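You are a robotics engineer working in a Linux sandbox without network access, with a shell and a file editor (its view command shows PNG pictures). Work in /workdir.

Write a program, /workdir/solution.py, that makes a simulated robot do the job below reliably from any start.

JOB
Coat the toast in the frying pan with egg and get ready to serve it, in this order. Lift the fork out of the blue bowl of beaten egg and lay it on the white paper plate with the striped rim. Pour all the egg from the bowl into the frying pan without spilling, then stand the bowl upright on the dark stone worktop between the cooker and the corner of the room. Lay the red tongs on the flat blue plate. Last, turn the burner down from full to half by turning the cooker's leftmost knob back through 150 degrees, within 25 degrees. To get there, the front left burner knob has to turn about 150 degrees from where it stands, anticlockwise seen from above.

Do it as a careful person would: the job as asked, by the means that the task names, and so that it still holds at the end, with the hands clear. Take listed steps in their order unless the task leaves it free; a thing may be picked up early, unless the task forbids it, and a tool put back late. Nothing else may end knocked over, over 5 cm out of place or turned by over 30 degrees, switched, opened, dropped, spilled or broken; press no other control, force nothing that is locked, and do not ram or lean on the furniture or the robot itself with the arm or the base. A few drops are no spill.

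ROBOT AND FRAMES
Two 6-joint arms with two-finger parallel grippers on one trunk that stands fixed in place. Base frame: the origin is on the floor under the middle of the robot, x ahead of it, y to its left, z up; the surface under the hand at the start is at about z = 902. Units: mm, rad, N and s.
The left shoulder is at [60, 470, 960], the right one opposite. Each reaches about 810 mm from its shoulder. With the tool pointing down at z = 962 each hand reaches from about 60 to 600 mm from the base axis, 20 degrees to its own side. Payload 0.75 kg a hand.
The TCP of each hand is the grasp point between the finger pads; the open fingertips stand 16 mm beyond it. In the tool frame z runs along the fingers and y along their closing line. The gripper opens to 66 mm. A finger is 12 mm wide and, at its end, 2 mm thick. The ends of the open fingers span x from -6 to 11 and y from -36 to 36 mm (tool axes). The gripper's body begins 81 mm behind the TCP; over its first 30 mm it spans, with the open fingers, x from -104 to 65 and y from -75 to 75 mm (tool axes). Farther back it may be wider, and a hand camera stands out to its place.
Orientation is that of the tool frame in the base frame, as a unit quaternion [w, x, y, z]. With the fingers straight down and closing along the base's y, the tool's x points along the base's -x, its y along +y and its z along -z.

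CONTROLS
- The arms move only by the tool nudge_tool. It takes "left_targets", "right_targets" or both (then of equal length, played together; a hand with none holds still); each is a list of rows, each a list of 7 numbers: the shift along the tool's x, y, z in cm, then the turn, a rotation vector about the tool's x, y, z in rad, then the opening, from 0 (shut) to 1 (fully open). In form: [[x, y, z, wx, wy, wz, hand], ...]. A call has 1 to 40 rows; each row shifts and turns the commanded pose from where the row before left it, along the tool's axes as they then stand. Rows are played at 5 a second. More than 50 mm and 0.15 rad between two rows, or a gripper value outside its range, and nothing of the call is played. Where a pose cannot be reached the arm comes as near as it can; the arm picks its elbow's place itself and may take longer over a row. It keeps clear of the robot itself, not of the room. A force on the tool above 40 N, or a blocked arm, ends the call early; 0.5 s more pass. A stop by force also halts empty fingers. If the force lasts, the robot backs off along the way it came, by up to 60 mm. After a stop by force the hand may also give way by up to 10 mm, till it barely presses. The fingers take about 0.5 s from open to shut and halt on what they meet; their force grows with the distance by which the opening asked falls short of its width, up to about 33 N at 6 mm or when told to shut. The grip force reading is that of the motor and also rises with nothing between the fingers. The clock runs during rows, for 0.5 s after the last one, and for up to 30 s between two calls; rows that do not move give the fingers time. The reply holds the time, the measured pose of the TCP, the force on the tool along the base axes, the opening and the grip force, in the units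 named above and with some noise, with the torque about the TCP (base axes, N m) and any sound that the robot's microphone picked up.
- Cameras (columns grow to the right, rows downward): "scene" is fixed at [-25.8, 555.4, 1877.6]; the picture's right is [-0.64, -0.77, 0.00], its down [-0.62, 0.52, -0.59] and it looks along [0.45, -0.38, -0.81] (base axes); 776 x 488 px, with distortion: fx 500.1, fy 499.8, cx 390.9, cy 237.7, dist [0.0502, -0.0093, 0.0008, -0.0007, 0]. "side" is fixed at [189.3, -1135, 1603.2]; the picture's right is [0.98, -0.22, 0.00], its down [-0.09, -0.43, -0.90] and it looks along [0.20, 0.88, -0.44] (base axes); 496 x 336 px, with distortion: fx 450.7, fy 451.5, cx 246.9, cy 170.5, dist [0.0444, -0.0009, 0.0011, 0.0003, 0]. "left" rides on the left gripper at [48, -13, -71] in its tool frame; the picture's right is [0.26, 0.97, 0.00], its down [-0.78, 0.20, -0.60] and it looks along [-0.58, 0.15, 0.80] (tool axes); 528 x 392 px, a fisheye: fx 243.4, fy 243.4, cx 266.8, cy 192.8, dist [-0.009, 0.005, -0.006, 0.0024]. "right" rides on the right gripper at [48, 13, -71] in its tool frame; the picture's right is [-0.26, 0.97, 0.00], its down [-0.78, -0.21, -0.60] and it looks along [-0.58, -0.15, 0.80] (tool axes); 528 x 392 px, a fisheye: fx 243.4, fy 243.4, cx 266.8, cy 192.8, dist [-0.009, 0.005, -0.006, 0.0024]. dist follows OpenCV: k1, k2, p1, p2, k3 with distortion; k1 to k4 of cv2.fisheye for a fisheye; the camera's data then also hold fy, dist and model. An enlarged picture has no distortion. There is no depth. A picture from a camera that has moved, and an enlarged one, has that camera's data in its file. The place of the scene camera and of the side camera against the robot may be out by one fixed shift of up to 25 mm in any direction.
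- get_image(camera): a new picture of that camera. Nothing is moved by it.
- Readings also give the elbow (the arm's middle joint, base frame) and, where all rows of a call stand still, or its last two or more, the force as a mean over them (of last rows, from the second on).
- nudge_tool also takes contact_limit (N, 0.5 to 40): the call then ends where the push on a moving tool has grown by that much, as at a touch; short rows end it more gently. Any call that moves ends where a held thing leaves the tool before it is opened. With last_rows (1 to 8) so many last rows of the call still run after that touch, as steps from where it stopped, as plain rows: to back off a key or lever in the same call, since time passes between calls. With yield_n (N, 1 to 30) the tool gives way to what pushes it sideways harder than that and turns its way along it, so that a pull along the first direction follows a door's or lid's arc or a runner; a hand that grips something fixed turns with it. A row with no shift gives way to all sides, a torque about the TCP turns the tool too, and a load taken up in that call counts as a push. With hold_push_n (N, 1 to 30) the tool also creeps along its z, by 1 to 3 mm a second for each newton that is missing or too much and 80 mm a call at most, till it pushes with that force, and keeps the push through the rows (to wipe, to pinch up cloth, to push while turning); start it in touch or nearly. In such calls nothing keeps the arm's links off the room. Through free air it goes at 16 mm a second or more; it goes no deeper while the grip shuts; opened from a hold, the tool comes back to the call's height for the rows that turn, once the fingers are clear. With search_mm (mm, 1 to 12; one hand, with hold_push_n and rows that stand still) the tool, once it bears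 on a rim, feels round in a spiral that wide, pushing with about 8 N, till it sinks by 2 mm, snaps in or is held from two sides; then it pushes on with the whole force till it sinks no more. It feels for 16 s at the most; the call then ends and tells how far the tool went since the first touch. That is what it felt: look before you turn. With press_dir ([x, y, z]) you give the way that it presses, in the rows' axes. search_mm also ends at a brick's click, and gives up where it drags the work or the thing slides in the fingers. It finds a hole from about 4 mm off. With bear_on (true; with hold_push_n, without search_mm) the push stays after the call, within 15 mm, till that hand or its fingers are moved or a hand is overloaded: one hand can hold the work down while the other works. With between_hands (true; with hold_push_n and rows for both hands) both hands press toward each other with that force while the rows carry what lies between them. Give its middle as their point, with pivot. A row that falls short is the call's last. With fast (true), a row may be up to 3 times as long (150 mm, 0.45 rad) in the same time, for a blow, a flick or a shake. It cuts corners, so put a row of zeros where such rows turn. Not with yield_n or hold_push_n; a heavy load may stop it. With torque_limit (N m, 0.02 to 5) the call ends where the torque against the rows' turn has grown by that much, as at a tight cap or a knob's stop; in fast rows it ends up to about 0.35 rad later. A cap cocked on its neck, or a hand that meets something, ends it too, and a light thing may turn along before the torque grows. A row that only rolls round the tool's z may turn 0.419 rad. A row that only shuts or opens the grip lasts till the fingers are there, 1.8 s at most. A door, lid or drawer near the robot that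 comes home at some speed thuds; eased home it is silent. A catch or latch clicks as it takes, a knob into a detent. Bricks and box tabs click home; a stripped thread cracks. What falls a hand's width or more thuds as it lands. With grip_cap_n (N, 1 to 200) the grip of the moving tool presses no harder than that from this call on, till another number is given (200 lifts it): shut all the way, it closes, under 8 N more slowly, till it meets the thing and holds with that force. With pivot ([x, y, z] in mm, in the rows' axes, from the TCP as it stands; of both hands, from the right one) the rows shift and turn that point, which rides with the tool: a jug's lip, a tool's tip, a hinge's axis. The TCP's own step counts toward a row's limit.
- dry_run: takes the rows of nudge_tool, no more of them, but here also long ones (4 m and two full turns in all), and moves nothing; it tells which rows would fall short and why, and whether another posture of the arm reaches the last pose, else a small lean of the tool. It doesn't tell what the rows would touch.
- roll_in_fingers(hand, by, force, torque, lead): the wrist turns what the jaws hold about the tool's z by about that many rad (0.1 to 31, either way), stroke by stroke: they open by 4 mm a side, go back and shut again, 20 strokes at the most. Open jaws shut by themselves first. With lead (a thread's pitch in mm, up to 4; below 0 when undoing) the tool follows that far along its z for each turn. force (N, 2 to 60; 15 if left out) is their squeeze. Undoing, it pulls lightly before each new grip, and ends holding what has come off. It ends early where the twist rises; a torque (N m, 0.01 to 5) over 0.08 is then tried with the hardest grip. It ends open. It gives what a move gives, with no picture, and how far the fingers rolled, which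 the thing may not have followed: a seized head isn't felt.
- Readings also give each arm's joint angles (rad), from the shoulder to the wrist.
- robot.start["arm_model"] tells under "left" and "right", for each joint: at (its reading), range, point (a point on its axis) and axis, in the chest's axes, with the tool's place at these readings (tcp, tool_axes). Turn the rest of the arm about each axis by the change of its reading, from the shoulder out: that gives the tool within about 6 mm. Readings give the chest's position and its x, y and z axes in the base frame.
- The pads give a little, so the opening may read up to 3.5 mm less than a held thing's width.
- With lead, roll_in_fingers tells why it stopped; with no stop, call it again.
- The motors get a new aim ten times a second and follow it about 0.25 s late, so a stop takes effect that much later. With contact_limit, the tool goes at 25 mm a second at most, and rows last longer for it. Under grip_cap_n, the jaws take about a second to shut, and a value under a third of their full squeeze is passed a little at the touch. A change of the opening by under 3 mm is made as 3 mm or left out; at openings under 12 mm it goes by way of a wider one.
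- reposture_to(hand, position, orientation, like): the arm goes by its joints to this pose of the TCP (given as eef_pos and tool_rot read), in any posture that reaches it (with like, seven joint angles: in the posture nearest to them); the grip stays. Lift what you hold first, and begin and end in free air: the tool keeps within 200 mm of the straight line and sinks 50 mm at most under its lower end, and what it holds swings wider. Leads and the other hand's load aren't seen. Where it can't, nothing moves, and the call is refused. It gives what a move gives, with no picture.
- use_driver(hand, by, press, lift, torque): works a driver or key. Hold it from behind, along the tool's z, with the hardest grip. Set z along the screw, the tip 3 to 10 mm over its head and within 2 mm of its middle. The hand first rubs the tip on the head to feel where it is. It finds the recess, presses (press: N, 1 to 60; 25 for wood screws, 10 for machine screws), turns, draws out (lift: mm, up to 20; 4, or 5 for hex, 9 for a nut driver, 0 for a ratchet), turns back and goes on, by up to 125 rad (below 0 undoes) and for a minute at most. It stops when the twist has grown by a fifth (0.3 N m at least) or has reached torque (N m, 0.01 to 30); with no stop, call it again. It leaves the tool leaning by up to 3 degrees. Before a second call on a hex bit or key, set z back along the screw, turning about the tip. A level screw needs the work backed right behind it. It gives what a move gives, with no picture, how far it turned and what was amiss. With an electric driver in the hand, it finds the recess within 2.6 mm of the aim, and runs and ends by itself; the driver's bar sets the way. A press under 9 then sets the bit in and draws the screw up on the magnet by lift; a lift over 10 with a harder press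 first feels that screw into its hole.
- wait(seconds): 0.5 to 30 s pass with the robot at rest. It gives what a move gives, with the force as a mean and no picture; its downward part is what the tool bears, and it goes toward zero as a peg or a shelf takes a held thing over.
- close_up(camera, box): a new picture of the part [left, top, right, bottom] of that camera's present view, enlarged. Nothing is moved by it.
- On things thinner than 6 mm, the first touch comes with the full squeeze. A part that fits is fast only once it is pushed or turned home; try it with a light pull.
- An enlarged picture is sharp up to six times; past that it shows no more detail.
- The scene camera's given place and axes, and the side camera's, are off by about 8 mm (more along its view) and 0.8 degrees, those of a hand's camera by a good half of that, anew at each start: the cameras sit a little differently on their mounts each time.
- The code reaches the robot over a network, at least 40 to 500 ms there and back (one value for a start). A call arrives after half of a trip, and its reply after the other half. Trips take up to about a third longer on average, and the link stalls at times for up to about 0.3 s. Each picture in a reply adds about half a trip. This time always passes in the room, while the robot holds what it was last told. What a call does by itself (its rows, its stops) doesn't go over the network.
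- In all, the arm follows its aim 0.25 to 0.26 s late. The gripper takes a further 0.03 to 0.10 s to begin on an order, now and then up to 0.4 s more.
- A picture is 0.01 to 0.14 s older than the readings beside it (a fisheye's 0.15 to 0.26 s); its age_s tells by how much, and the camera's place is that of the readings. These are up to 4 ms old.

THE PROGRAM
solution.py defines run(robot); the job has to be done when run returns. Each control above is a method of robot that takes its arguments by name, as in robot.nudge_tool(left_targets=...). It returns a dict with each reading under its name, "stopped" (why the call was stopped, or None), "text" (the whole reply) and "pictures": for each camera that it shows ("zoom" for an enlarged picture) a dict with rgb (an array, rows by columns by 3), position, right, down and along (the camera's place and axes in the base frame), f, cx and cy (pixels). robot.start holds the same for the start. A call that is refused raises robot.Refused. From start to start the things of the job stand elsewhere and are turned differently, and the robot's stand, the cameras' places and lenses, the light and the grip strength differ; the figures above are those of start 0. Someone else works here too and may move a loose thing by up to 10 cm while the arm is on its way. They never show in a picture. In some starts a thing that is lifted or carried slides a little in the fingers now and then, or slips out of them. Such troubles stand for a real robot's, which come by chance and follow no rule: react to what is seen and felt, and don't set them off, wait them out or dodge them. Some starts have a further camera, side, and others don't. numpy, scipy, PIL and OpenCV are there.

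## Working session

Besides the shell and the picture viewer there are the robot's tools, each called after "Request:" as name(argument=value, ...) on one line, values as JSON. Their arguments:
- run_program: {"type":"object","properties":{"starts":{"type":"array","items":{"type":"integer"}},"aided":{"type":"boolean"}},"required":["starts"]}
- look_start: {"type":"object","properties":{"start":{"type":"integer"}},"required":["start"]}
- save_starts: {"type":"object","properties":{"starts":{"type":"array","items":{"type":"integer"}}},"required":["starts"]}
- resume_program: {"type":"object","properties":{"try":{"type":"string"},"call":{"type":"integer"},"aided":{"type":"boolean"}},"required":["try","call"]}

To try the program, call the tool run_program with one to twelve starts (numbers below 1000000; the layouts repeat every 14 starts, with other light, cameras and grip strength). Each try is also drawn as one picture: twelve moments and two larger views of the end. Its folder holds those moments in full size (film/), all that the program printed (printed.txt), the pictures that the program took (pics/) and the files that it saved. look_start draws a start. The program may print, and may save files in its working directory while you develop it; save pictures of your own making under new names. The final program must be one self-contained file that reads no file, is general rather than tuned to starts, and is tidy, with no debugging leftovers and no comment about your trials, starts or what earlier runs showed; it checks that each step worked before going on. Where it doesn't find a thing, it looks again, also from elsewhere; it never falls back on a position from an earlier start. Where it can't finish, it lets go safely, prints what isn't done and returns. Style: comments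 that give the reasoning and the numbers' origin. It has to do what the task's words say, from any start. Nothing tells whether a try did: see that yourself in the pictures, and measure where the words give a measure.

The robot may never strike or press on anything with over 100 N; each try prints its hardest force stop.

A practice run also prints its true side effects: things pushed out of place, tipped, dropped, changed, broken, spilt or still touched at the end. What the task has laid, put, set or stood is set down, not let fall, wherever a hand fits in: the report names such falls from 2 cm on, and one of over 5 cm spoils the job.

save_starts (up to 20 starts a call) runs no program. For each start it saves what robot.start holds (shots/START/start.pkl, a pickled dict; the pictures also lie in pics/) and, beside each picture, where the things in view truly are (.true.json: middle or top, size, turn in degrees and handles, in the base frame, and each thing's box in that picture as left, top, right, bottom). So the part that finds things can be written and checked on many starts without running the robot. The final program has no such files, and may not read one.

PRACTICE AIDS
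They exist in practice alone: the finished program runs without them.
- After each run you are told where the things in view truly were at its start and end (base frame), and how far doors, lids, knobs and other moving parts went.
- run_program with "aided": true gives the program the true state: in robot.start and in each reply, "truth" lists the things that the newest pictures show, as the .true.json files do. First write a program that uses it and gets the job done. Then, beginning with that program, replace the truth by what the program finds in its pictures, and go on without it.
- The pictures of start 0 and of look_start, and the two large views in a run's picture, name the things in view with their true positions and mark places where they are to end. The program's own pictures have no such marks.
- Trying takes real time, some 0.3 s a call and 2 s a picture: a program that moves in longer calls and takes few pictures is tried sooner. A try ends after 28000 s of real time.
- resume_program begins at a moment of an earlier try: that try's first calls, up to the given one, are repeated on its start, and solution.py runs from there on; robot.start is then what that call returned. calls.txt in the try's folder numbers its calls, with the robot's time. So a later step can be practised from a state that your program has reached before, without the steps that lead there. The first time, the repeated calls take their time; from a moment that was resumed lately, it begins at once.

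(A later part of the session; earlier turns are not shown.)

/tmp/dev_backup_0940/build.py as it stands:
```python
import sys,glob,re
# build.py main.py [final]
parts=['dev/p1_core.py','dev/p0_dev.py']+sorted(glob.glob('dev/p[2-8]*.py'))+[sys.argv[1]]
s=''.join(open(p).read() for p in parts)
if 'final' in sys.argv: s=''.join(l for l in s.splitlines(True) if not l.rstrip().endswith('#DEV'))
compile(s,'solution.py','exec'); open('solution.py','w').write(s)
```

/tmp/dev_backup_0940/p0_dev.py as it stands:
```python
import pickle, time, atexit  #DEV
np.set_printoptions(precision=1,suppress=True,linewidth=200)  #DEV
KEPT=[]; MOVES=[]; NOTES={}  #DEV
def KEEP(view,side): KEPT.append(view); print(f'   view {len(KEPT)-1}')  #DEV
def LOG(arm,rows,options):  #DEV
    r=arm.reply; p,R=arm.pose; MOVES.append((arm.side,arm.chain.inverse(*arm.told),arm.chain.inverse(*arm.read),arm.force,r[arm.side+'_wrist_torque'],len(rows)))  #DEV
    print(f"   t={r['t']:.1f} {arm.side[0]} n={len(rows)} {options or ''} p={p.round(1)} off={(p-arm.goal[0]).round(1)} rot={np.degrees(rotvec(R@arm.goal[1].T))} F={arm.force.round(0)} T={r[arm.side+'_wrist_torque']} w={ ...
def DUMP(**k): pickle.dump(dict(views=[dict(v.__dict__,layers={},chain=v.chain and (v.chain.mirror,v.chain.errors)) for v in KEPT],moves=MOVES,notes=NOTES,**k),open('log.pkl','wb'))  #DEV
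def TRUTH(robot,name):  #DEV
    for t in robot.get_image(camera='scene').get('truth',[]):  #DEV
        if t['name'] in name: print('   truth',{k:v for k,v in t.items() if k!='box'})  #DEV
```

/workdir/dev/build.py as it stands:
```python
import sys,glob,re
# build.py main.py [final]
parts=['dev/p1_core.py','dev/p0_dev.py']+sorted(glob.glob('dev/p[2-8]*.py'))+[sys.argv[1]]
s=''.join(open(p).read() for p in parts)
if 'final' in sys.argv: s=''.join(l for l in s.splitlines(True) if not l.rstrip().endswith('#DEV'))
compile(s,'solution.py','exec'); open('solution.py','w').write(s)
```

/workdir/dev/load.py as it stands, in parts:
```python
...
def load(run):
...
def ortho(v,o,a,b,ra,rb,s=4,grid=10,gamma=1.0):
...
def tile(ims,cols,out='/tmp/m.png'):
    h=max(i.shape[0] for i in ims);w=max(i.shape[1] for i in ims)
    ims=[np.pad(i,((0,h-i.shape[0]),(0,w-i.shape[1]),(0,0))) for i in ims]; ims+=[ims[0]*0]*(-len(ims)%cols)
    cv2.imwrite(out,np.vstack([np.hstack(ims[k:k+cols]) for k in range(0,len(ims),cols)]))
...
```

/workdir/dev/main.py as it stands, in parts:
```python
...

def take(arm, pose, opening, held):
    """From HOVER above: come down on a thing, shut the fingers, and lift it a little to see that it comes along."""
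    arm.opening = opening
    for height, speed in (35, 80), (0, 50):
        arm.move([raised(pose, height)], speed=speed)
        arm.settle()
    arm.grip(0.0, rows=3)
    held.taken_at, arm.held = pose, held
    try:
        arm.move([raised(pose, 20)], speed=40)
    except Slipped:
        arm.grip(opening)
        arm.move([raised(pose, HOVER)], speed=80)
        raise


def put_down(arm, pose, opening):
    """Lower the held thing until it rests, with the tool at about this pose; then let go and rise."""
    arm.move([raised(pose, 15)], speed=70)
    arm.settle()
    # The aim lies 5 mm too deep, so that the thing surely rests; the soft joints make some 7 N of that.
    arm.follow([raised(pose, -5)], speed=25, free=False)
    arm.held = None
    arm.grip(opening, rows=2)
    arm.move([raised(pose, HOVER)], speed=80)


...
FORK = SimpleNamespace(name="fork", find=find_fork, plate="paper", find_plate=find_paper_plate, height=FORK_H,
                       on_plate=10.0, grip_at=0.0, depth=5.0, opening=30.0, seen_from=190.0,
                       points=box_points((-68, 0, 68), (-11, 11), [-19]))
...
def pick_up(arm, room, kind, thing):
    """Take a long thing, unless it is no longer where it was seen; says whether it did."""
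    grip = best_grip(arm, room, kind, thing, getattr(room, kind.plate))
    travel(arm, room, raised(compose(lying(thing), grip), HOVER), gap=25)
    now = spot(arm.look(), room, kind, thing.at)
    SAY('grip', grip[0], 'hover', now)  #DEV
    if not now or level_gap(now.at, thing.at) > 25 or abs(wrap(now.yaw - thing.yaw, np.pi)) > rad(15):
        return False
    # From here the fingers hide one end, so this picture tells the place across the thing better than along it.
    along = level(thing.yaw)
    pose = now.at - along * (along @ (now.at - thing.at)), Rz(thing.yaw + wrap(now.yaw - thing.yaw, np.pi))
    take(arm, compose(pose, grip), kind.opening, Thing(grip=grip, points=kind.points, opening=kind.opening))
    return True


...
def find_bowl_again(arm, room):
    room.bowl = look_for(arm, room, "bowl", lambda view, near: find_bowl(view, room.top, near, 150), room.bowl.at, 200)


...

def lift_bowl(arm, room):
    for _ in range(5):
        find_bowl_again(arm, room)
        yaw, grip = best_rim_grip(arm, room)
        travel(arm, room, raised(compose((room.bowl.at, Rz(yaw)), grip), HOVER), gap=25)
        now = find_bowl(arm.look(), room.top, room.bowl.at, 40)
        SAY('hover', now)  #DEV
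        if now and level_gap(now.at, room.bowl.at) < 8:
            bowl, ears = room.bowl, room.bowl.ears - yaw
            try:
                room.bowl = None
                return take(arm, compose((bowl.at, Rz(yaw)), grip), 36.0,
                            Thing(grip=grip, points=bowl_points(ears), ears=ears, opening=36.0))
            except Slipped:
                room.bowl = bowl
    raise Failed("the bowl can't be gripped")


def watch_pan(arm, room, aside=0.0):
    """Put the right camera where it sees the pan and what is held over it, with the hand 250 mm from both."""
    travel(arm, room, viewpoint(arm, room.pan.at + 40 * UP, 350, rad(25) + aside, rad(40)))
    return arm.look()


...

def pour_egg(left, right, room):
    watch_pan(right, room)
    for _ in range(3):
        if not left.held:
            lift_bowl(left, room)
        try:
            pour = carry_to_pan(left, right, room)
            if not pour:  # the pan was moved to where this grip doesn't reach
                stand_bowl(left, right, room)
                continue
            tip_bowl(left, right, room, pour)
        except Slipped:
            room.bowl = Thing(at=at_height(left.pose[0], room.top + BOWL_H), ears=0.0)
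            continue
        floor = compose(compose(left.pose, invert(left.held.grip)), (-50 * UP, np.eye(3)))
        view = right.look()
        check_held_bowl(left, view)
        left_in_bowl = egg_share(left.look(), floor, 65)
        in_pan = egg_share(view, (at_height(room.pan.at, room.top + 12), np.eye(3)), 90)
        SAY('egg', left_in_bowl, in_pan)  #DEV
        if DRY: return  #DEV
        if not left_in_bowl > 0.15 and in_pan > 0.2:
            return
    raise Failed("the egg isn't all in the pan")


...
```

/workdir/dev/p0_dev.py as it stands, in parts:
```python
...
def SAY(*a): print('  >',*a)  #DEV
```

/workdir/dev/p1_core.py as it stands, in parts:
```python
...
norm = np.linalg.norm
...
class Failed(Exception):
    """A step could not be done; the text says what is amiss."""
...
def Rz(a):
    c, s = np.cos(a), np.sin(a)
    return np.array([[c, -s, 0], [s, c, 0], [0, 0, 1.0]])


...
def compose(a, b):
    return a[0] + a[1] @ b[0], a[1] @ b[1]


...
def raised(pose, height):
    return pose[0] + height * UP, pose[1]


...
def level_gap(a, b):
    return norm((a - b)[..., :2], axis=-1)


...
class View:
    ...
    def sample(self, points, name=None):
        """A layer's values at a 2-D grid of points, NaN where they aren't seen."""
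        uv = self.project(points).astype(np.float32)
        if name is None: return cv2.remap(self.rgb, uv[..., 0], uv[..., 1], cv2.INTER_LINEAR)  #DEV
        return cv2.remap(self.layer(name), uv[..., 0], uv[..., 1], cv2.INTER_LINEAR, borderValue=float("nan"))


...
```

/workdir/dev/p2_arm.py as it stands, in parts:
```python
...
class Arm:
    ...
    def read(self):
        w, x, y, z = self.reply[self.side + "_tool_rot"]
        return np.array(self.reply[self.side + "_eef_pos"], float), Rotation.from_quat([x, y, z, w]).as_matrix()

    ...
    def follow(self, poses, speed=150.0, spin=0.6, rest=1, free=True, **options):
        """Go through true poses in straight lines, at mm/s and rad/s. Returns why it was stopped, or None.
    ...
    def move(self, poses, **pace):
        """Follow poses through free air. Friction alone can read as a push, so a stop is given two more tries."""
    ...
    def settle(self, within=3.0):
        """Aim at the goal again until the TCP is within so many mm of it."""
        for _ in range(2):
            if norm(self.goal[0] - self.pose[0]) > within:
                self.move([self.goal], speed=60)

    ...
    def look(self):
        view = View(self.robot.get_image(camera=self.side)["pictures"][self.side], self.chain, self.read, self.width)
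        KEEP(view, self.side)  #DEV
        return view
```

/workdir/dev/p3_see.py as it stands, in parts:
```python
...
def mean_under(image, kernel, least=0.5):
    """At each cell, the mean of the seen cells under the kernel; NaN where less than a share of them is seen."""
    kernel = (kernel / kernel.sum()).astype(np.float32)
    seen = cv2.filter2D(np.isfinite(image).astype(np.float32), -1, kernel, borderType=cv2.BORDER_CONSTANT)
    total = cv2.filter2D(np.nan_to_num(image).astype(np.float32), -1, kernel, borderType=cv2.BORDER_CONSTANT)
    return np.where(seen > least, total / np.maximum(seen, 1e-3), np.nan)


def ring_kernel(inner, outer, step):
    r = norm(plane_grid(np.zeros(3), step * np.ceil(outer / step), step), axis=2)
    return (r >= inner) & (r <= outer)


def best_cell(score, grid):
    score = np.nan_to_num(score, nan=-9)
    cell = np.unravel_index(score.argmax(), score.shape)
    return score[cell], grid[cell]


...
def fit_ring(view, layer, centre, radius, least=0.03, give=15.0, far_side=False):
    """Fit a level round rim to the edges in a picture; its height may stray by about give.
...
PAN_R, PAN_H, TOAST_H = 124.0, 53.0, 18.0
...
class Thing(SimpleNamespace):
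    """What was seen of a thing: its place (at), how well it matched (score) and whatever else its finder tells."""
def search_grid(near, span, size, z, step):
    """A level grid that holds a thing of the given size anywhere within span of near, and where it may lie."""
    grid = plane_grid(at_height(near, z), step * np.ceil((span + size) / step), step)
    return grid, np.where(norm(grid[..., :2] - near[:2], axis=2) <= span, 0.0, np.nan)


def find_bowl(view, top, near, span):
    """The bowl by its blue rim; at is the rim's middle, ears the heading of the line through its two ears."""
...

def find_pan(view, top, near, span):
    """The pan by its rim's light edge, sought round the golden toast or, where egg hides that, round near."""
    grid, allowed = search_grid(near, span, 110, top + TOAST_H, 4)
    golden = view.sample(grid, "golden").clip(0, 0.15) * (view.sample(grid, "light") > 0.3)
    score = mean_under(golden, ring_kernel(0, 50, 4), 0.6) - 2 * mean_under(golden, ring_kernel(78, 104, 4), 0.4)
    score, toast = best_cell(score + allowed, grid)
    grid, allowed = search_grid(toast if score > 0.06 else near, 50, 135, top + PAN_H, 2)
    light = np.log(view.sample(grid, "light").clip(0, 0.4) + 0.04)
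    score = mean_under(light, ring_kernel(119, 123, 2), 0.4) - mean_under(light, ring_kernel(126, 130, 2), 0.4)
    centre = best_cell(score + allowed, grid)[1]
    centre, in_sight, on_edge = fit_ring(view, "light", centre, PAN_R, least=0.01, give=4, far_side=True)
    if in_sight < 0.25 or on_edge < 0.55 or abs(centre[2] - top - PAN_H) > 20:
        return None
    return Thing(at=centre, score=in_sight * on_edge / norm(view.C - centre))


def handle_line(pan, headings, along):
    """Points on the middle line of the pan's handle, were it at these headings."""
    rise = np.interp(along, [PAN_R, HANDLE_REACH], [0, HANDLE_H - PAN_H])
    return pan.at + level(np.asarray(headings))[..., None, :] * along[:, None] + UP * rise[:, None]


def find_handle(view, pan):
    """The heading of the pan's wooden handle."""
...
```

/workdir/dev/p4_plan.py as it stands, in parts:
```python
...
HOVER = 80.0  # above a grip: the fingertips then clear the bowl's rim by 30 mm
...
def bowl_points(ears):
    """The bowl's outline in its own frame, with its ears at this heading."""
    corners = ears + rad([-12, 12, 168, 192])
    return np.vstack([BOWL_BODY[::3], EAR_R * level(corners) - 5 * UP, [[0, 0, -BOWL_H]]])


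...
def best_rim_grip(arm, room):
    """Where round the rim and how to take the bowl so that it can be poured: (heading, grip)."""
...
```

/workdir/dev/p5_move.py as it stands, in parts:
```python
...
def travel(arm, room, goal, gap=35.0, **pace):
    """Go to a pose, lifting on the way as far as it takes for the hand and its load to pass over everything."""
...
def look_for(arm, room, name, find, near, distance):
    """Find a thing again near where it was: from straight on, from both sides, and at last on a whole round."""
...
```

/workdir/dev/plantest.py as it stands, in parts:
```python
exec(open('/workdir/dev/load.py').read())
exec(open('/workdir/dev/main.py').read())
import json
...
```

View /tmp/m1.png

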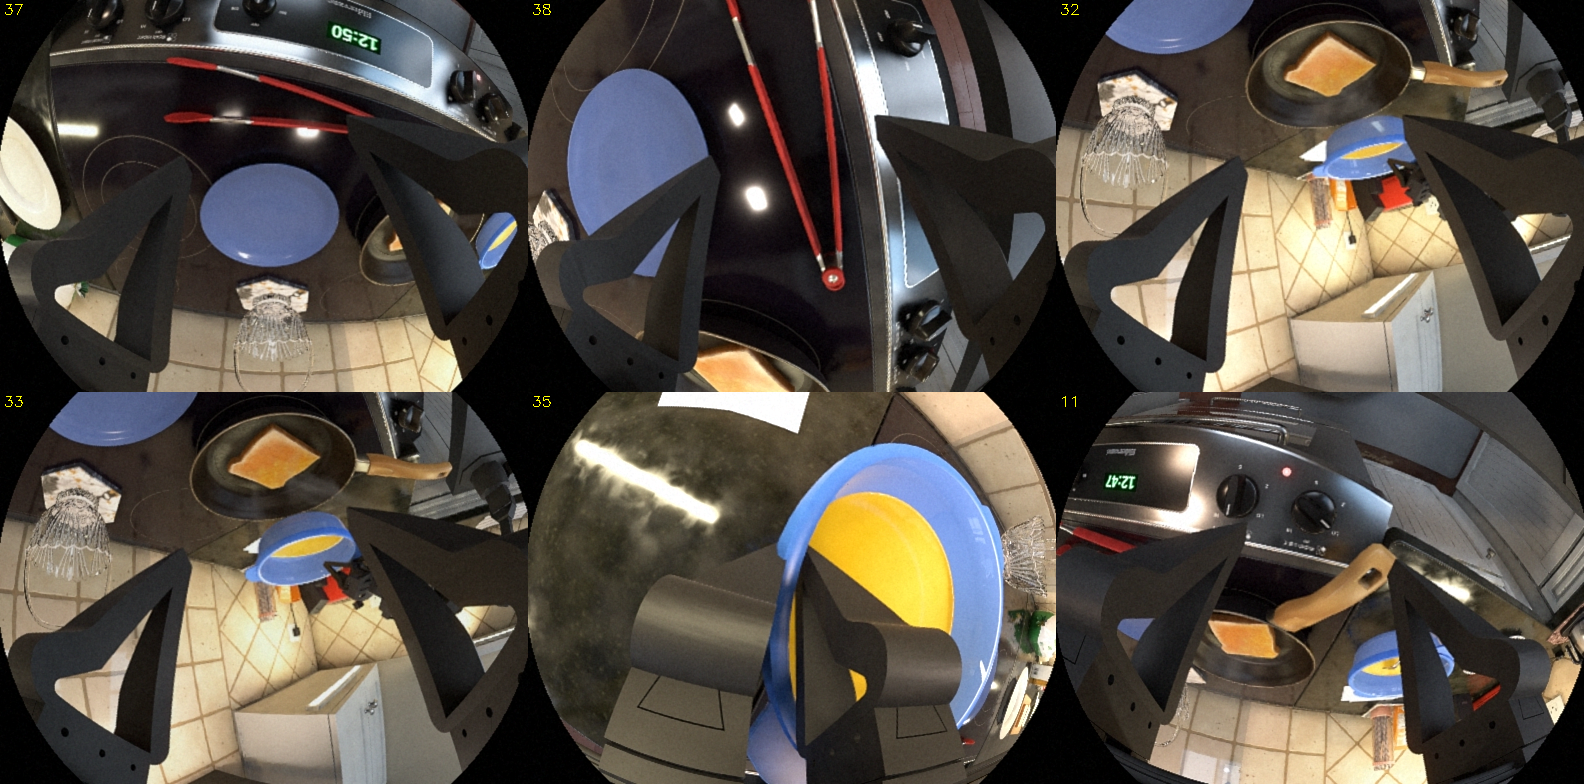

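View /tmp/m.png

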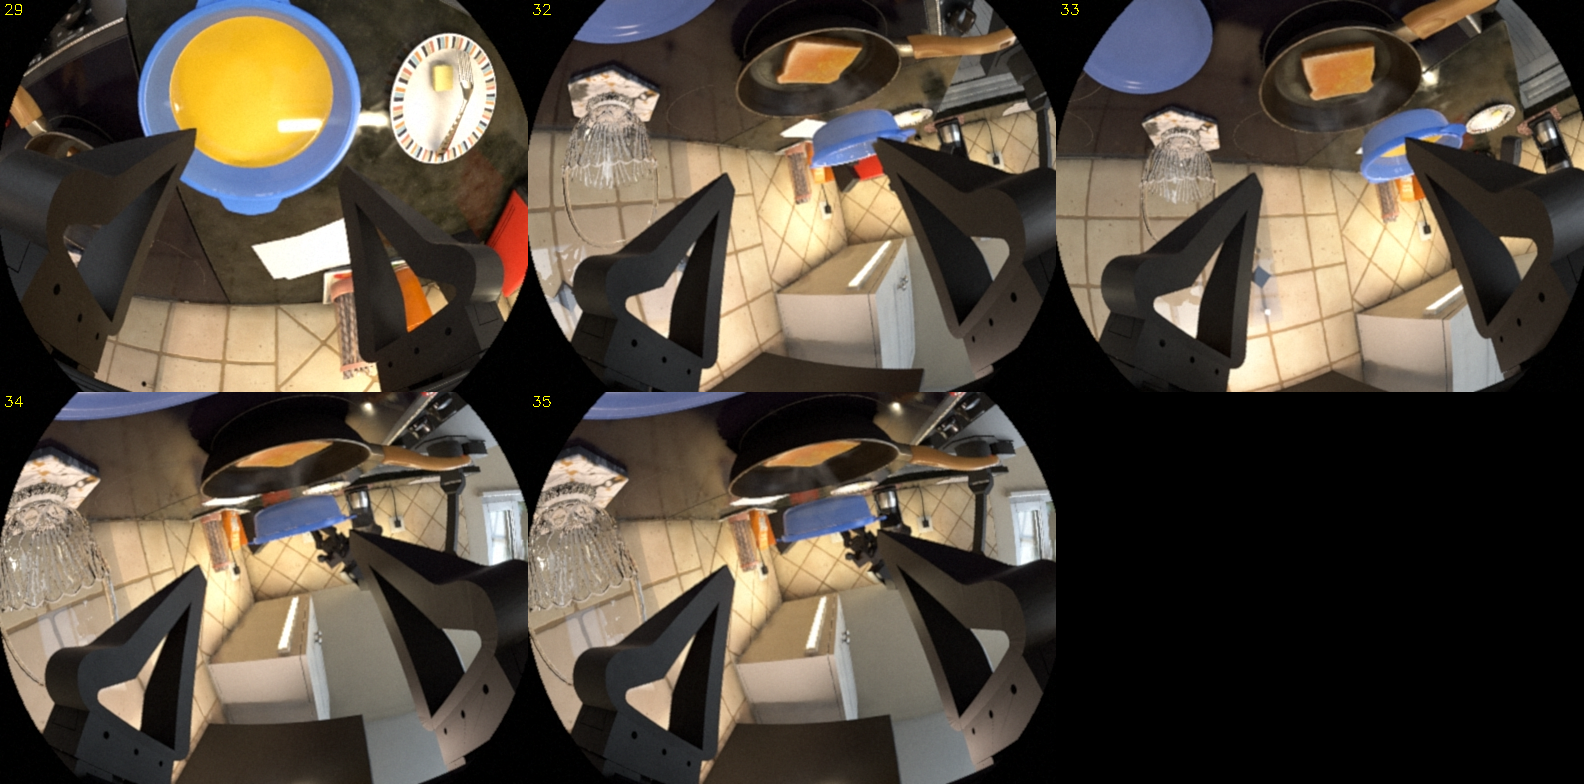

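```bash
cd /workdir && cat > /tmp/t1.py <<'E'
exec(open('/workdir/dev/load.py').read())
ims=[]
for run,pan,ids in (('011_start0',(612,47),(28,32,33,34)),('011_start2',(545,-12),(28,32,33,34)),('011_start5',(595,-12),(29,32,33,2))):
    V,d=load(run)
    for i in ids:
        v=V[i]; c=np.array([*pan,914+53.])
        print(run,i,v.C, find_pan(v,914,c,130), fit_ring(v,'light',c,PAN_R,least=0.01,give=4,far_side=True))
        ims.append(ortho(v,c,(0,-1,0),(-1,0,0),(-160,160),(-160,160),s=1.2,grid=124,gamma=0.6))
tile(ims,4)
E
python3 /tmp/t1.py; grep -h "> pan \|> knob\|> bowl\|> tongs\|> blue\|> paper\|> fork\|> left\|> right" runs/011_start[02]/printed.txt | cut -c1-200
```

```text
011_start0 28 [ 496.1 -259.8 1138.3] Thing(at=array([610.2,  49.8, 965.6]), score=0.0013276054420782663) (array([610.2,  49.8, 965.6]), 0.6611111111111111, 0.7647058823529411)
011_start0 32 [ 497.3 -259.1 1138.1] None (array([610. ,  49.8, 965.7]), 0.6611111111111111, 0.5462184873949579)
011_start0 33 [ 403.7 -167.4 1188.1] None (array([607.3,  48.6, 967.3]), 0.6777777777777778, 0.47540983606557374)
011_start0 34 [ 589.  -300.7 1049.5] None (array([607.3,  46.5, 969. ]), 0.6444444444444445, 0.22413793103448276)
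011_start2 28 [ 432.3 -284.8 1186. ] Thing(at=array([532.6, -10.9, 962.3]), score=0.001480851441449173) (array([532.7, -10.8, 962.3]), 0.6833333333333333, 0.8211382113821138)
011_start2 32 [ 433.9 -283.2 1186.1] None (array([532.7, -10.2, 963.2]), 0.6833333333333333, 0.5203252032520326)
011_start2 33 [ 334.6 -220.6 1184.6] None (array([532.1,  -9.4, 962.1]), 0.6833333333333333, 0.4065040650406504)
011_start2 34 [ 515.2 -333.1 1138.3] None (array([533.8,  -8.6, 962.6]), 0.6611111111111111, 0.3949579831932773)
011_start5 29 [ 471.  -274.2 1189.1] Thing(at=array([597.4,  -8.2, 965.8]), score=0.0015029463298099595) (array([597.4,  -8.2, 965.8]), 0.6555555555555556, 0.847457627118644)
011_start5 32 [ 472.7 -273.1 1188.5] Thing(at=array([597. ,  -8.6, 965.8]), score=0.0012094380923757361) (array([597. ,  -8.6, 965.8]), 0.6611111111111111, 0.6722689075630253)
011_start5 33 [ 473.1 -272.6 1187.9] Thing(at=array([597.2,  -8.4, 965.8]), score=0.0012721303410269296) (array([597.2,  -8.4, 965.7]), 0.6722222222222223, 0.6942148760330579)
011_start5 2 [ 396.7  105.8 1148.3] Thing(at=array([587.9, -10.5, 962.1]), score=0.0019275440216011256) (array([587.9, -10.5, 962.1]), 0.6944444444444444, 0.824)
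  > left [68 43 26 48 39 68 47 49 78 57 92] [-0.0, 0.23, -1.66, -2.73, 1.41, 0.73] [ 1.2 -0.7 -2.8]
  > bowl Thing(at=array([516.5, 308.1, 972. ]), score=0.0026842454271267338, ears=3.036872898470133)
  > paper plate Thing(at=array([516.2, 536.7, 926.3]), score=0.0033743440169154886)
  > pan Thing(at=array([615.7,  47.4, 967.4]), score=0.002381124242006333)
  > knob Thing(at=array([327.7,  57.4, 876. ]), score=0.6433415412902832) (array([360.9,  99.1, 890.9]), 59.99999999999999, 0.37919328) [0.1 0.4 0.2 0.1 0.2]
  > right [50 44 38 56 43 61 79 45 63 60 50] [-0.0, 0.2, -1.69, 0.45, -0.33, 0.7] [ 5.  -1.7 -1.9]
  > blue plate Thing(at=array([ 620.6, -248.7,  934.2]), score=0.002716954674109621)
  > tongs Thing(at=array([ 450.6, -230.7,  930. ]), score=0.543412446975708, yaw=4.712388980384691)
  > bowl Thing(at=array([516.1, 308. , 972.3]), score=0.002595314428754908, ears=3.036872898470133)
  > fork Thing(at=array([516.8, 307. , 937.3]), score=0.783818244934082, yaw=3.246312408709453)
  > fork Thing(at=array([517. , 538.3, 947.3]), score=0.4430384039878845, yaw=3.159045946109736)
  > bowl Thing(at=array([516.4, 307.9, 972.1]), score=0.0025936383116829187, ears=3.07177948351002)
  > pan None
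  > pan None
  > pan None
  > pan None
  > pan None
  > left [33 29 25 36 51 70 38 59 45 29 63] [0.0, 0.05, -0.97, 0.02, 0.1, 1.91] [-0.4  3.5  5.7]
  > bowl Thing(at=array([515.4, 264.6, 972.6]), score=0.00319805951268019, ears=2.897246558310587)
  > paper plate Thing(at=array([461. , 485.4, 926.6]), score=0.0026191297604029303)
  > pan Thing(at=array([543.1, -11.6, 965. ]), score=0.002876636353523765)
  > knob Thing(at=array([269.1,  10.4, 876.6]), score=0.5827165246009827) (array([304.5,  51.1, 890.1]), 59.00000000000001, 0.33787262) [0.3 0.2 0.  0.2 0.2]
  > right [21 16 34 29 29 50 43 38 34 29 30] [-0.0, 0.36, -1.06, 4.03, 0.0, -0.01] [-0.7  3.9  2.6]
  > blue plate Thing(at=array([ 576.8, -329.1,  930.6]), score=0.002513721407580653)
  > tongs Thing(at=array([ 396.8, -285.1,  930.6]), score=0.6371833682060242, yaw=4.729842272904634)
  > bowl Thing(at=array([515.8, 265.2, 971.7]), score=0.002923075157095553, ears=2.897246558310587)
  > fork Thing(at=array([512.1, 265.6, 936.7]), score=0.644456684589386, yaw=6.14355896702004)
  > fork Thing(at=array([463.6, 485.8, 946.7]), score=0.4771735966205597, yaw=0.03490658503988659)
  > bowl Thing(at=array([515.8, 265.2, 972. ]), score=0.002906111797563398, ears=2.8623399732707004)
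  > pan Thing(at=array([532.6, -10.4, 962.6]), score=0.0010310916307514312)
  > pan None
  > pan None
  > pan None
  > pan None
```

View /tmp/m.png

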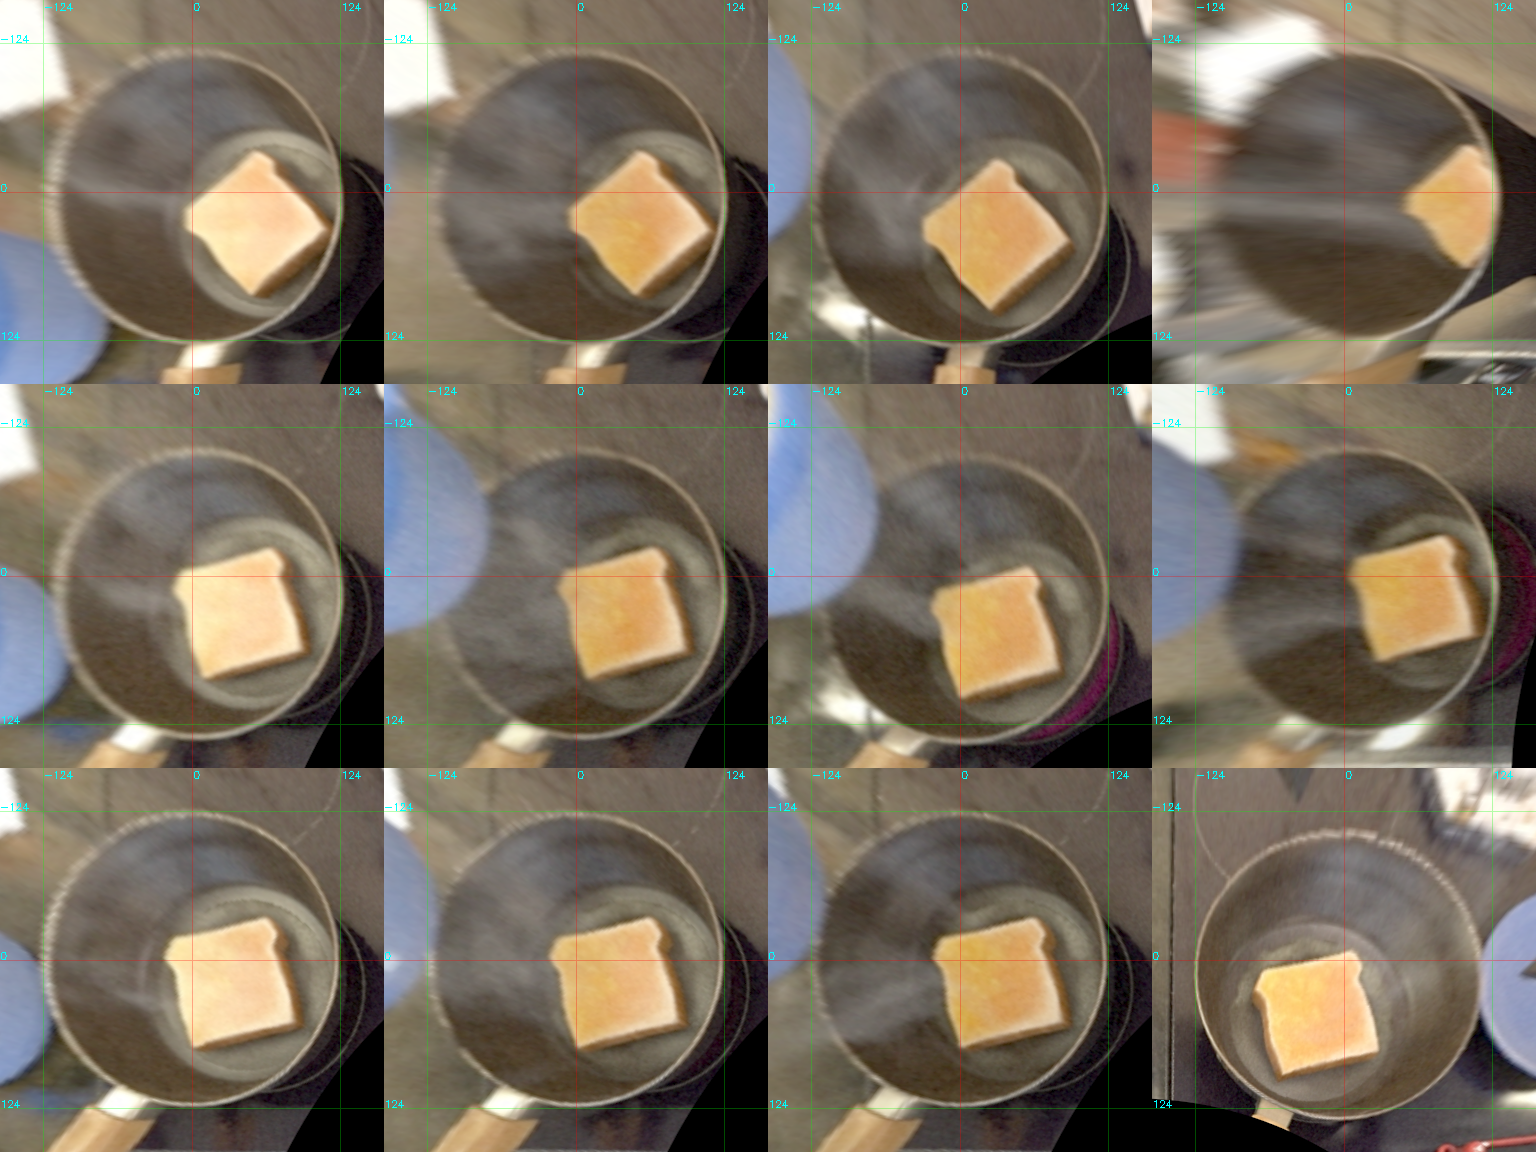

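```bash
cd /workdir && cat > /tmp/t1.py <<'E'
exec(open('/workdir/dev/load.py').read())
def find_pan2(view, top, near, span, far):
    grid, allowed = search_grid(near, span, 110, top + TOAST_H, 4)
    golden = view.sample(grid, "golden").clip(0, 0.15) * (view.sample(grid, "light") > 0.3)
    score = mean_under(golden, ring_kernel(0, 50, 4), 0.6) - 2 * mean_under(golden, ring_kernel(78, 104, 4), 0.4)
    score, toast = best_cell(score + allowed, grid)
    grid, allowed = search_grid(toast if score > 0.06 else near, 50, 135, top + PAN_H, 2)
    light = np.log(view.sample(grid, "light").clip(0, 0.4) + 0.04)
    s = mean_under(light, ring_kernel(119, 123, 2), 0.4) - mean_under(light, ring_kernel(126, 130, 2), 0.4)
    s,centre = best_cell(s + allowed, grid)
    centre, in_sight, on_edge = fit_ring(view, "light", centre, PAN_R, least=0.01, give=4, far_side=far)
    return centre,round(in_sight,2),round(on_edge,2),round(float(score),2),round(float(s),2)
for run,pan in (('011_start0',(611,46.5)),('011_start2',(544,-11)),('011_start5',(594,-11))):
    V,d=load(run)
    for i,v in enumerate(V):
        c=np.array([*pan,914+53.])
        r=find_pan2(v,914,c+[60,-60,0],200,False); r2=find_pan2(v,914,c+[60,-60,0],200,True)
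        if r[1]>0.2 : print(run,i,(r[0]-c).round(0),r[1:],'|',(r2[0]-c).round(0),r2[1:3])
E
python3 /tmp/t1.py
```

```text
011_start0 0 [-2. -1.  7.] (0.51, 0.89, 0.14, 0.48) | [-6. -1. 10.] (0.34, 0.89)
011_start0 1 [3. 1. 2.] (0.66, 0.85, 0.14, 0.54) | [3. 0. 2.] (0.38, 0.81)
011_start0 2 [4. 1. 0.] (0.94, 0.93, 0.14, 0.53) | [5. 1. 0.] (0.72, 0.95)
011_start0 3 [1. 2. 2.] (0.73, 0.77, 0.13, 0.38) | [4. 1. 1.] (0.54, 0.89)
011_start0 4 [2. 3. 4.] (0.86, 0.86, 0.14, 0.38) | [5. 1. 3.] (0.58, 0.92)
011_start0 7 [20. 30.  6.] (0.35, 0.16, 0.14, 0.12) | [26. 28.  0.] (0.08, 0.0)
011_start0 11 [-10.  -2.   8.] (0.59, 0.6, 0.12, 0.28) | [-7. -2.  7.] (0.39, 0.51)
011_start0 12 [ 41. -40.  -6.] (0.46, 0.18, 0.01, 0.09) | [ 33. -41.   0.] (0.29, 0.0)
011_start0 13 [-9.  2.  4.] (0.71, 0.7, 0.14, 0.57) | [-9.  2.  4.] (0.37, 0.67)
011_start0 14 [-4.  3. -1.] (1.0, 0.75, 0.13, 0.47) | [-3.  3. -2.] (0.7, 0.74)
011_start0 15 [-6.  1.  1.] (0.86, 0.69, 0.13, 0.5) | [-2.  3. -1.] (0.52, 0.71)
011_start0 16 [-8. -4.  5.] (0.78, 0.74, 0.12, 0.42) | [-1.  3.  1.] (0.51, 0.75)
011_start0 17 [-123. -243.    5.] (0.61, 0.17, 0.01, -9.0) | [-123. -243.    5.] (0.61, 0.17)
011_start0 18 [-118. -242.   -2.] (0.55, 0.16, 0.01, -9.0) | [-118. -242.   -2.] (0.55, 0.16)
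011_start0 19 [-7. -3.  0.] (0.59, 0.63, 0.12, 0.48) | [-7. -3. -0.] (0.38, 0.5)
011_start0 21 [-128. -251.    1.] (0.28, 0.0, 0.0, -9.0) | [-126. -246.    0.] (0.13, 0.0)
011_start0 22 [-120. -234.    2.] (0.46, 0.29, 0.0, -9.0) | [-119. -227.   -0.] (0.25, 0.24)
011_start0 28 [-5. -1.  1.] (1.0, 0.67, 0.08, 0.51) | [-1.  3. -1.] (0.66, 0.72)
011_start0 30 [-3. 11.  4.] (0.54, 0.67, 0.13, 0.43) | [ 3.  1. -0.] (0.37, 0.53)
011_start0 31 [-4. -1. -0.] (1.0, 0.49, 0.13, 0.43) | [-1.  4. -1.] (0.66, 0.51)
011_start0 32 [-5. -2.  1.] (1.0, 0.55, 0.13, 0.44) | [-1.  3. -1.] (0.66, 0.52)
011_start0 33 [-5.  2.  1.] (1.0, 0.62, 0.14, 0.39) | [-4.  2.  0.] (0.68, 0.48)
011_start0 34 [-4. -2. -1.] (1.0, 0.41, 0.13, 0.37) | [-4. -0.  2.] (0.64, 0.23)
011_start0 35 [ -8. -12.   3.] (1.0, 0.39, 0.13, 0.37) | [-6. -5.  3.] (0.64, 0.22)
011_start2 1 [-2. -1. -0.] (0.78, 0.92, 0.14, 0.65) | [-1. -1. -0.] (0.51, 0.92)
011_start2 2 [-1. -1. -2.] (0.74, 0.99, 0.14, 0.63) | [-1. -1. -2.] (0.73, 0.99)
011_start2 3 [-3.  1. -0.] (0.96, 0.94, 0.14, 0.65) | [-2. -0. -1.] (0.65, 0.91)
011_start2 4 [-5.  3.  3.] (0.62, 0.79, 0.14, 0.59) | [-1. -2. -0.] (0.42, 0.87)
011_start2 7 [-4.  4.  0.] (0.45, 0.9, 0.1, 0.58) | [-9.  9.  3.] (0.29, 0.87)
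011_start2 11 [-11.  -2.   4.] (0.63, 0.61, 0.13, 0.32) | [-8. -1.  3.] (0.42, 0.52)
011_start2 12 [ 11. -53.   2.] (0.56, 0.21, 0.04, 0.07) | [ 16. -51.   0.] (0.38, 0.19)
011_start2 13 [-12.   3.  -4.] (0.82, 0.83, 0.12, 0.59) | [-12.   3.  -4.] (0.56, 0.8)
011_start2 14 [-11.   3.  -7.] (0.74, 0.94, 0.12, 0.25) | [-11.   3.  -7.] (0.74, 0.94)
011_start2 15 [-12.   2.  -5.] (0.94, 0.86, 0.1, 0.56) | [-12.   2.  -5.] (0.72, 0.81)
011_start2 16 [-13.   0.  -3.] (0.63, 0.89, 0.08, 0.57) | [-11.   3.  -5.] (0.42, 0.8)
011_start2 17 [  6. -69.   2.] (0.4, 0.39, 0.08, 0.26) | [  7. -66.   1.] (0.23, 0.49)
011_start2 18 [ 29. -91.   1.] (0.42, 0.3, 0.02, 0.06) | [  18. -104.    7.] (0.32, 0.33)
011_start2 19 [-12.   1.  -7.] (0.49, 0.82, 0.09, 0.42) | [-13.  -0.  -6.] (0.33, 0.78)
011_start2 20 [-148. -266.   -1.] (0.22, 0.36, -9.0, -9.0) | [-148. -266.   -1.] (0.22, 0.36)
011_start2 21 [-126. -238.    0.] (0.21, 0.0, 0.0, -9.0) | [-123. -221.    0.] (0.11, 0.0)
011_start2 22 [-133. -249.   -2.] (0.56, 0.25, 0.02, -9.0) | [-134. -249.   -2.] (0.56, 0.26)
011_start2 28 [-11.   1.  -5.] (1.0, 0.86, 0.06, 0.62) | [-11.   0.  -5.] (0.68, 0.8)
011_start2 31 [-11.   1.  -4.] (1.0, 0.7, 0.13, 0.52) | [-11.   1.  -4.] (0.68, 0.55)
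011_start2 32 [-12.   0.  -4.] (1.0, 0.67, 0.13, 0.52) | [-11.   1.  -4.] (0.68, 0.53)
011_start2 33 [-14.   1.  -3.] (1.0, 0.56, 0.12, 0.43) | [-12.   2.  -5.] (0.68, 0.41)
011_start2 34 [-12.  -2.  -3.] (1.0, 0.51, 0.13, 0.39) | [-10.   3.  -4.] (0.66, 0.4)
011_start2 35 [-11.  -2.  -3.] (1.0, 0.48, 0.13, 0.39) | [-10.   3.  -4.] (0.66, 0.35)
011_start5 0 [ 50. -25.  -1.] (0.39, 0.15, 0.04, 0.01) | [ 40. -22.   1.] (0.24, 0.0)
011_start5 1 [-7. -0. -3.] (0.73, 0.88, 0.13, 0.63) | [-5. -0. -5.] (0.43, 0.79)
011_start5 2 [-6.  0. -5.] (0.96, 0.87, 0.1, 0.49) | [-6.  0. -5.] (0.69, 0.8)
011_start5 3 [-6.  0. -4.] (0.89, 0.95, 0.13, 0.59) | [-6.  0. -4.] (0.57, 0.94)
011_start5 4 [-7.  1. -2.] (0.78, 0.79, 0.13, 0.54) | [-6.  0. -3.] (0.51, 0.75)
011_start5 7 [-5.  0. -5.] (0.4, 0.79, 0.13, 0.43) | [-16.   8.   0.] (0.14, 0.0)
011_start5 11 [-13.  -2.   0.] (0.61, 0.55, 0.12, 0.39) | [-2.  1. -4.] (0.41, 0.53)
011_start5 12 [-11.  -1.  -2.] (0.62, 0.64, 0.12, 0.42) | [-3.  1. -4.] (0.41, 0.5)
011_start5 13 [ 2.  3. -1.] (0.47, 0.93, 0.1, 0.62) | [-4.  3.  4.] (0.31, 0.86)
011_start5 14 [ 2.  3. -1.] (0.78, 0.89, 0.11, 0.55) | [ 1.  3. -0.] (0.47, 0.93)
011_start5 15 [ 3.  3. -4.] (0.83, 0.89, 0.12, 0.37) | [ 3.  3. -4.] (0.76, 0.9)
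011_start5 16 [ 2.  2. -2.] (0.89, 0.88, 0.11, 0.62) | [ 2.  2. -2.] (0.59, 0.82)
011_start5 17 [1. 0. 0.] (0.77, 0.92, 0.09, 0.6) | [2. 1. 0.] (0.52, 0.85)
011_start5 18 [ 10. -94.  20.] (0.43, 0.23, 0.01, 0.05) | [ 39. -85.   0.] (0.14, 0.46)
011_start5 19 [  32. -110.   -3.] (0.43, 0.23, 0.01, 0.04) | [  22. -115.   -0.] (0.31, 0.23)
011_start5 22 [-135. -256.    0.] (0.24, 0.0, -9.0, -9.0) | [-126. -246.    0.] (0.12, 0.0)
011_start5 23 [-122. -251.   -1.] (0.63, 0.23, -9.0, -9.0) | [-138. -262.    1.] (0.46, 0.24)
011_start5 29 [ 3.  2. -1.] (0.98, 0.91, 0.07, 0.73) | [ 3.  3. -1.] (0.66, 0.85)
011_start5 32 [ 3.  2. -1.] (0.98, 0.77, 0.12, 0.62) | [ 3.  2. -1.] (0.66, 0.67)
011_start5 33 [ 3.  2. -1.] (0.99, 0.79, 0.13, 0.62) | [ 3.  3. -1.] (0.67, 0.72)
011_start5 34 [ 3.  2. -1.] (1.0, 0.72, 0.12, 0.61) | [ 3.  3. -1.] (0.67, 0.65)
011_start5 35 [ 67. -48.  10.] (0.51, 0.28, 0.0, 0.03) | [ 60. -23.  18.] (0.38, 0.41)
011_start5 37 [ 20. -22.  22.] (0.35, 0.17, 0.0, 0.07) | [59.  5. -0.] (0.23, 0.0)
011_start5 38 [-171. -219.   -9.] (0.47, 0.31, 0.08, -9.0) | [-171. -219.   -9.] (0.47, 0.31)
```

```bash
cd /workdir && python3 - <<'E'
import re
p='dev/p3_see.py'; s=open(p).read()
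a=s.index('def find_pan('); b=s.index('def handle_line')
s=s[:a]+'''def find_pan(view, top, near, span):
    """The pan by its rim's light edge, sought round the golden toast and, as egg may hide that, round near."""
    grid, allowed = search_grid(near, span, 110, top + TOAST_H, 4)
    golden = view.sample(grid, "golden").clip(0, 0.15) * (view.sample(grid, "light") > 0.3)
    score = mean_under(golden, ring_kernel(0, 50, 4), 0.6) - 2 * mean_under(golden, ring_kernel(78, 104, 4), 0.4)
    rims = []
    for middle in best_cell(score + allowed, grid)[1], near:
        grid, allowed = search_grid(middle, 50, 135, top + PAN_H, 2)
        light = np.log(view.sample(grid, "light").clip(0, 0.4) + 0.04)
        score = mean_under(light, ring_kernel(119, 123, 2), 0.4) - mean_under(light, ring_kernel(126, 130, 2), 0.4)
        rims.append(best_cell(score + allowed, grid))
    contrast, centre = max(rims, key=lambda rim: rim[0])
    centre, in_sight, on_edge = fit_ring(view, "light", centre, PAN_R, least=0.01, give=4)
    if in_sight < 0.4 or contrast * on_edge < 0.13 or abs(centre[2] - top - PAN_H) > 20:
        return None
    return Thing(at=centre, score=in_sight * on_edge / norm(view.C - centre))


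'''+s[b:]
open(p,'w').write(s)

p='dev/main.py'; s=open(p).read()
a=s.index('def take('); b=s.index('def put_down')
s=s[:a]+'''def take(arm, pose, held, in_place):
    """From HOVER above: come down on a thing, shut the fingers and lift it a little. Says whether it came along.

    With the fingertips just above the thing, in_place(view) tells whether it is still where it was. If the fingers
    then land on something all the same, the soft joints leave the hand hanging above its aim.
    """
    arm.opening = held.opening
    arm.move([raised(pose, 35)], speed=80)
    arm.settle()
    if in_place(arm.look()) and not arm.follow([pose], speed=50, free=False) and arm.pose[0][2] < pose[0][2] + 9:
        arm.settle()
        arm.grip(0.0, rows=3)
        held.taken_at, arm.held = pose, held
        try:
            arm.move([raised(pose, 20)], speed=40)
            return True
        except Slipped:
            arm.grip(held.opening)
    SAY('TAKE FAILED')  #DEV
    arm.move([raised(pose, HOVER)], speed=80)
    return False


'''+s[b:]
s=s.replace('''    take(arm, compose(pose, grip), kind.opening, Thing(grip=grip, points=kind.points, opening=kind.opening))
    return True
''','''
    def in_place(view):
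        low = kind.find(view, room.top, pose[0], 45, **({'in_egg': True} if kind is FORK else {}))
        SAY('low', low)  #DEV
        return not low or level_gap(low.at, pose[0]) < 25

    return take(arm, compose(pose, grip), Thing(grip=grip, points=kind.points, opening=kind.opening), in_place)
''')
a=s.index('def lift_bowl('); b=s.index('def watch_pan')
s=s[:a]+'''def lift_bowl(arm, room):
    def in_place(view):
        now = find_bowl(view, room.top, room.bowl.at, 40)
        SAY('bowl now', now)  #DEV
        if not now and arm.opening < 50: return True  #DEV
        return now and level_gap(now.at, room.bowl.at) < 8

    for _ in range(5):
        find_bowl_again(arm, room)
        yaw, grip = best_rim_grip(arm, room)
        pose, ears = compose((room.bowl.at, Rz(yaw)), grip), room.bowl.ears - yaw
        travel(arm, room, raised(pose, HOVER), gap=25)
        held = Thing(grip=grip, points=bowl_points(ears), ears=ears, opening=36.0)
        if in_place(arm.look()) and take(arm, pose, held, in_place):
            room.bowl = None
            return
    raise Failed("the bowl can't be gripped")


'''+s[b:]
s=s.replace('''def pour_egg(left, right, room):
    watch_pan(right, room)
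''','''def agree_on_pan(left, right, room):
    """Both cameras look at the pan; what they differ by is how far the right arm's frame is off from the left's."""
    def find(view, near):
        return find_pan(view, room.top, near, 150)

    for aside in 0.0, -0.4, 0.3:
        room.pan = look_for(left, room, "pan", find, room.pan.at, 280)
        view = watch_pan(right, room, aside)
        pan = find(view, room.pan.at)
        SAY('right sees pan', pan)  #DEV
        if pan and norm(pan.at - room.pan.at) < 25:
            right.chain.shift = right.chain.shift + room.pan.at - pan.at
            room.handle = find_handle(view, pan) or room.handle
            return
    raise Failed("the cameras don't agree on the pan")


def pour_egg(left, right, room):
    agree_on_pan(left, right, room)
''')
open(p,'w').write(s)
E
cat > /tmp/t1.py <<'E'
exec(open('/workdir/dev/load.py').read())
for run,pan in (('011_start0',(611,46.5)),('011_start2',(544,-11)),('011_start5',(594,-11))):
    V,d=load(run); out=[]
    for i,v in enumerate(V):
        c=np.array([*pan,914+53.])
        for near,span in ((np.array([520,200.,0]),480),(c+[60,-60,0],130)):
            r=find_pan(v,914,near,span)
            out.append('-' if r is None else '%d'%level_gap(r.at,c))
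        out[-2:]=[f'{i}:'+'/'.join(out[-2:])]
    print(run,' '.join(out))
E
python3 /tmp/t1.py; python3 dev/build.py dev/main.py
```

```text
011_start0 0:2/2 1:2/2 2:4/4 3:2/2 4:3/3 5:-/- 6:-/- 7:-/- 8:-/- 9:-/- 10:-/- 11:10/9 12:-/- 13:9/9 14:4/4 15:5/5 16:8/9 17:-/- 18:-/- 19:7/8 20:-/- 21:-/- 22:-/- 23:-/- 24:-/- 25:-/- 26:-/- 27:-/- 28:4/4 29:-/- 30:9/11 31:3/4 32:5/5 33:5/5 34:4/4 35:15/14
011_start2 0:-/- 1:1/1 2:1/1 3:2/2 4:5/5 5:-/- 6:-/- 7:5/5 8:-/- 9:-/- 10:248/- 11:9/11 12:-/13 13:12/12 14:11/11 15:12/12 16:12/12 17:-/- 18:-/- 19:11/12 20:-/- 21:-/- 22:-/- 23:-/- 24:-/- 25:-/- 26:-/- 27:-/- 28:-/11 29:-/- 30:-/- 31:11/11 32:11/11 33:13/13 34:11/11 35:11/11
011_start5 0:-/7 1:6/6 2:5/5 3:6/6 4:6/6 5:-/- 6:-/- 7:4/5 8:-/- 9:-/- 10:-/- 11:10/13 12:8/10 13:3/3 14:3/3 15:3/3 16:3/3 17:0/0 18:-/- 19:-/- 20:-/- 21:-/- 22:-/- 23:-/- 24:-/- 25:-/- 26:-/- 27:-/- 28:-/- 29:-/3 30:-/- 31:-/- 32:3/3 33:3/3 34:3/3 35:-/- 36:-/- 37:-/- 38:-/-
```

```bash
cd /workdir && python3 - <<'E'
p='dev/p3_see.py'; s=open(p).read()
s=s.replace('''        score = mean_under(light, ring_kernel(119, 123, 2), 0.4) - mean_under(light, ring_kernel(126, 130, 2), 0.4)
        rims.append(best_cell(score + allowed, grid))
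''','''        rim, beyond, wall = (mean_under(light, ring_kernel(r, r + 4, 2), 0.4) for r in (119, 126, 108))
        rims.append(best_cell(np.minimum(rim - beyond, 2 * (rim - wall) + 0.1) + allowed, grid))
''')
open(p,'w').write(s)
E
python3 /tmp/t1.py
```

```text
011_start0 0:2/2 1:2/2 2:4/4 3:2/2 4:3/3 5:-/- 6:-/- 7:-/- 8:-/- 9:-/- 10:-/- 11:10/9 12:-/- 13:9/9 14:4/4 15:5/5 16:8/9 17:-/- 18:-/- 19:7/8 20:-/- 21:-/- 22:-/- 23:-/- 24:-/- 25:-/- 26:-/- 27:-/- 28:4/4 29:-/- 30:9/11 31:3/4 32:5/5 33:5/5 34:4/4 35:15/14
011_start2 0:-/- 1:1/1 2:1/1 3:2/2 4:5/5 5:-/- 6:-/- 7:5/5 8:-/- 9:-/- 10:-/- 11:9/11 12:-/13 13:12/12 14:11/11 15:12/12 16:12/12 17:-/- 18:-/- 19:11/12 20:-/- 21:-/- 22:-/- 23:-/- 24:-/- 25:-/- 26:-/- 27:-/- 28:-/11 29:-/- 30:-/- 31:11/11 32:11/11 33:13/13 34:11/11 35:11/11
011_start5 0:-/7 1:6/6 2:5/5 3:6/6 4:6/6 5:-/- 6:-/- 7:4/5 8:-/- 9:-/- 10:-/- 11:10/13 12:8/10 13:3/3 14:3/3 15:3/3 16:3/3 17:0/0 18:-/- 19:-/- 20:-/- 21:-/- 22:-/- 23:-/- 24:-/- 25:-/- 26:-/- 27:-/- 28:-/- 29:-/3 30:-/- 31:-/- 32:3/3 33:3/3 34:3/3 35:-/- 36:-/- 37:-/- 38:-/-
```

```bash
cd /workdir && python3 dev/build.py dev/main.py
```

```text
(no output)
```

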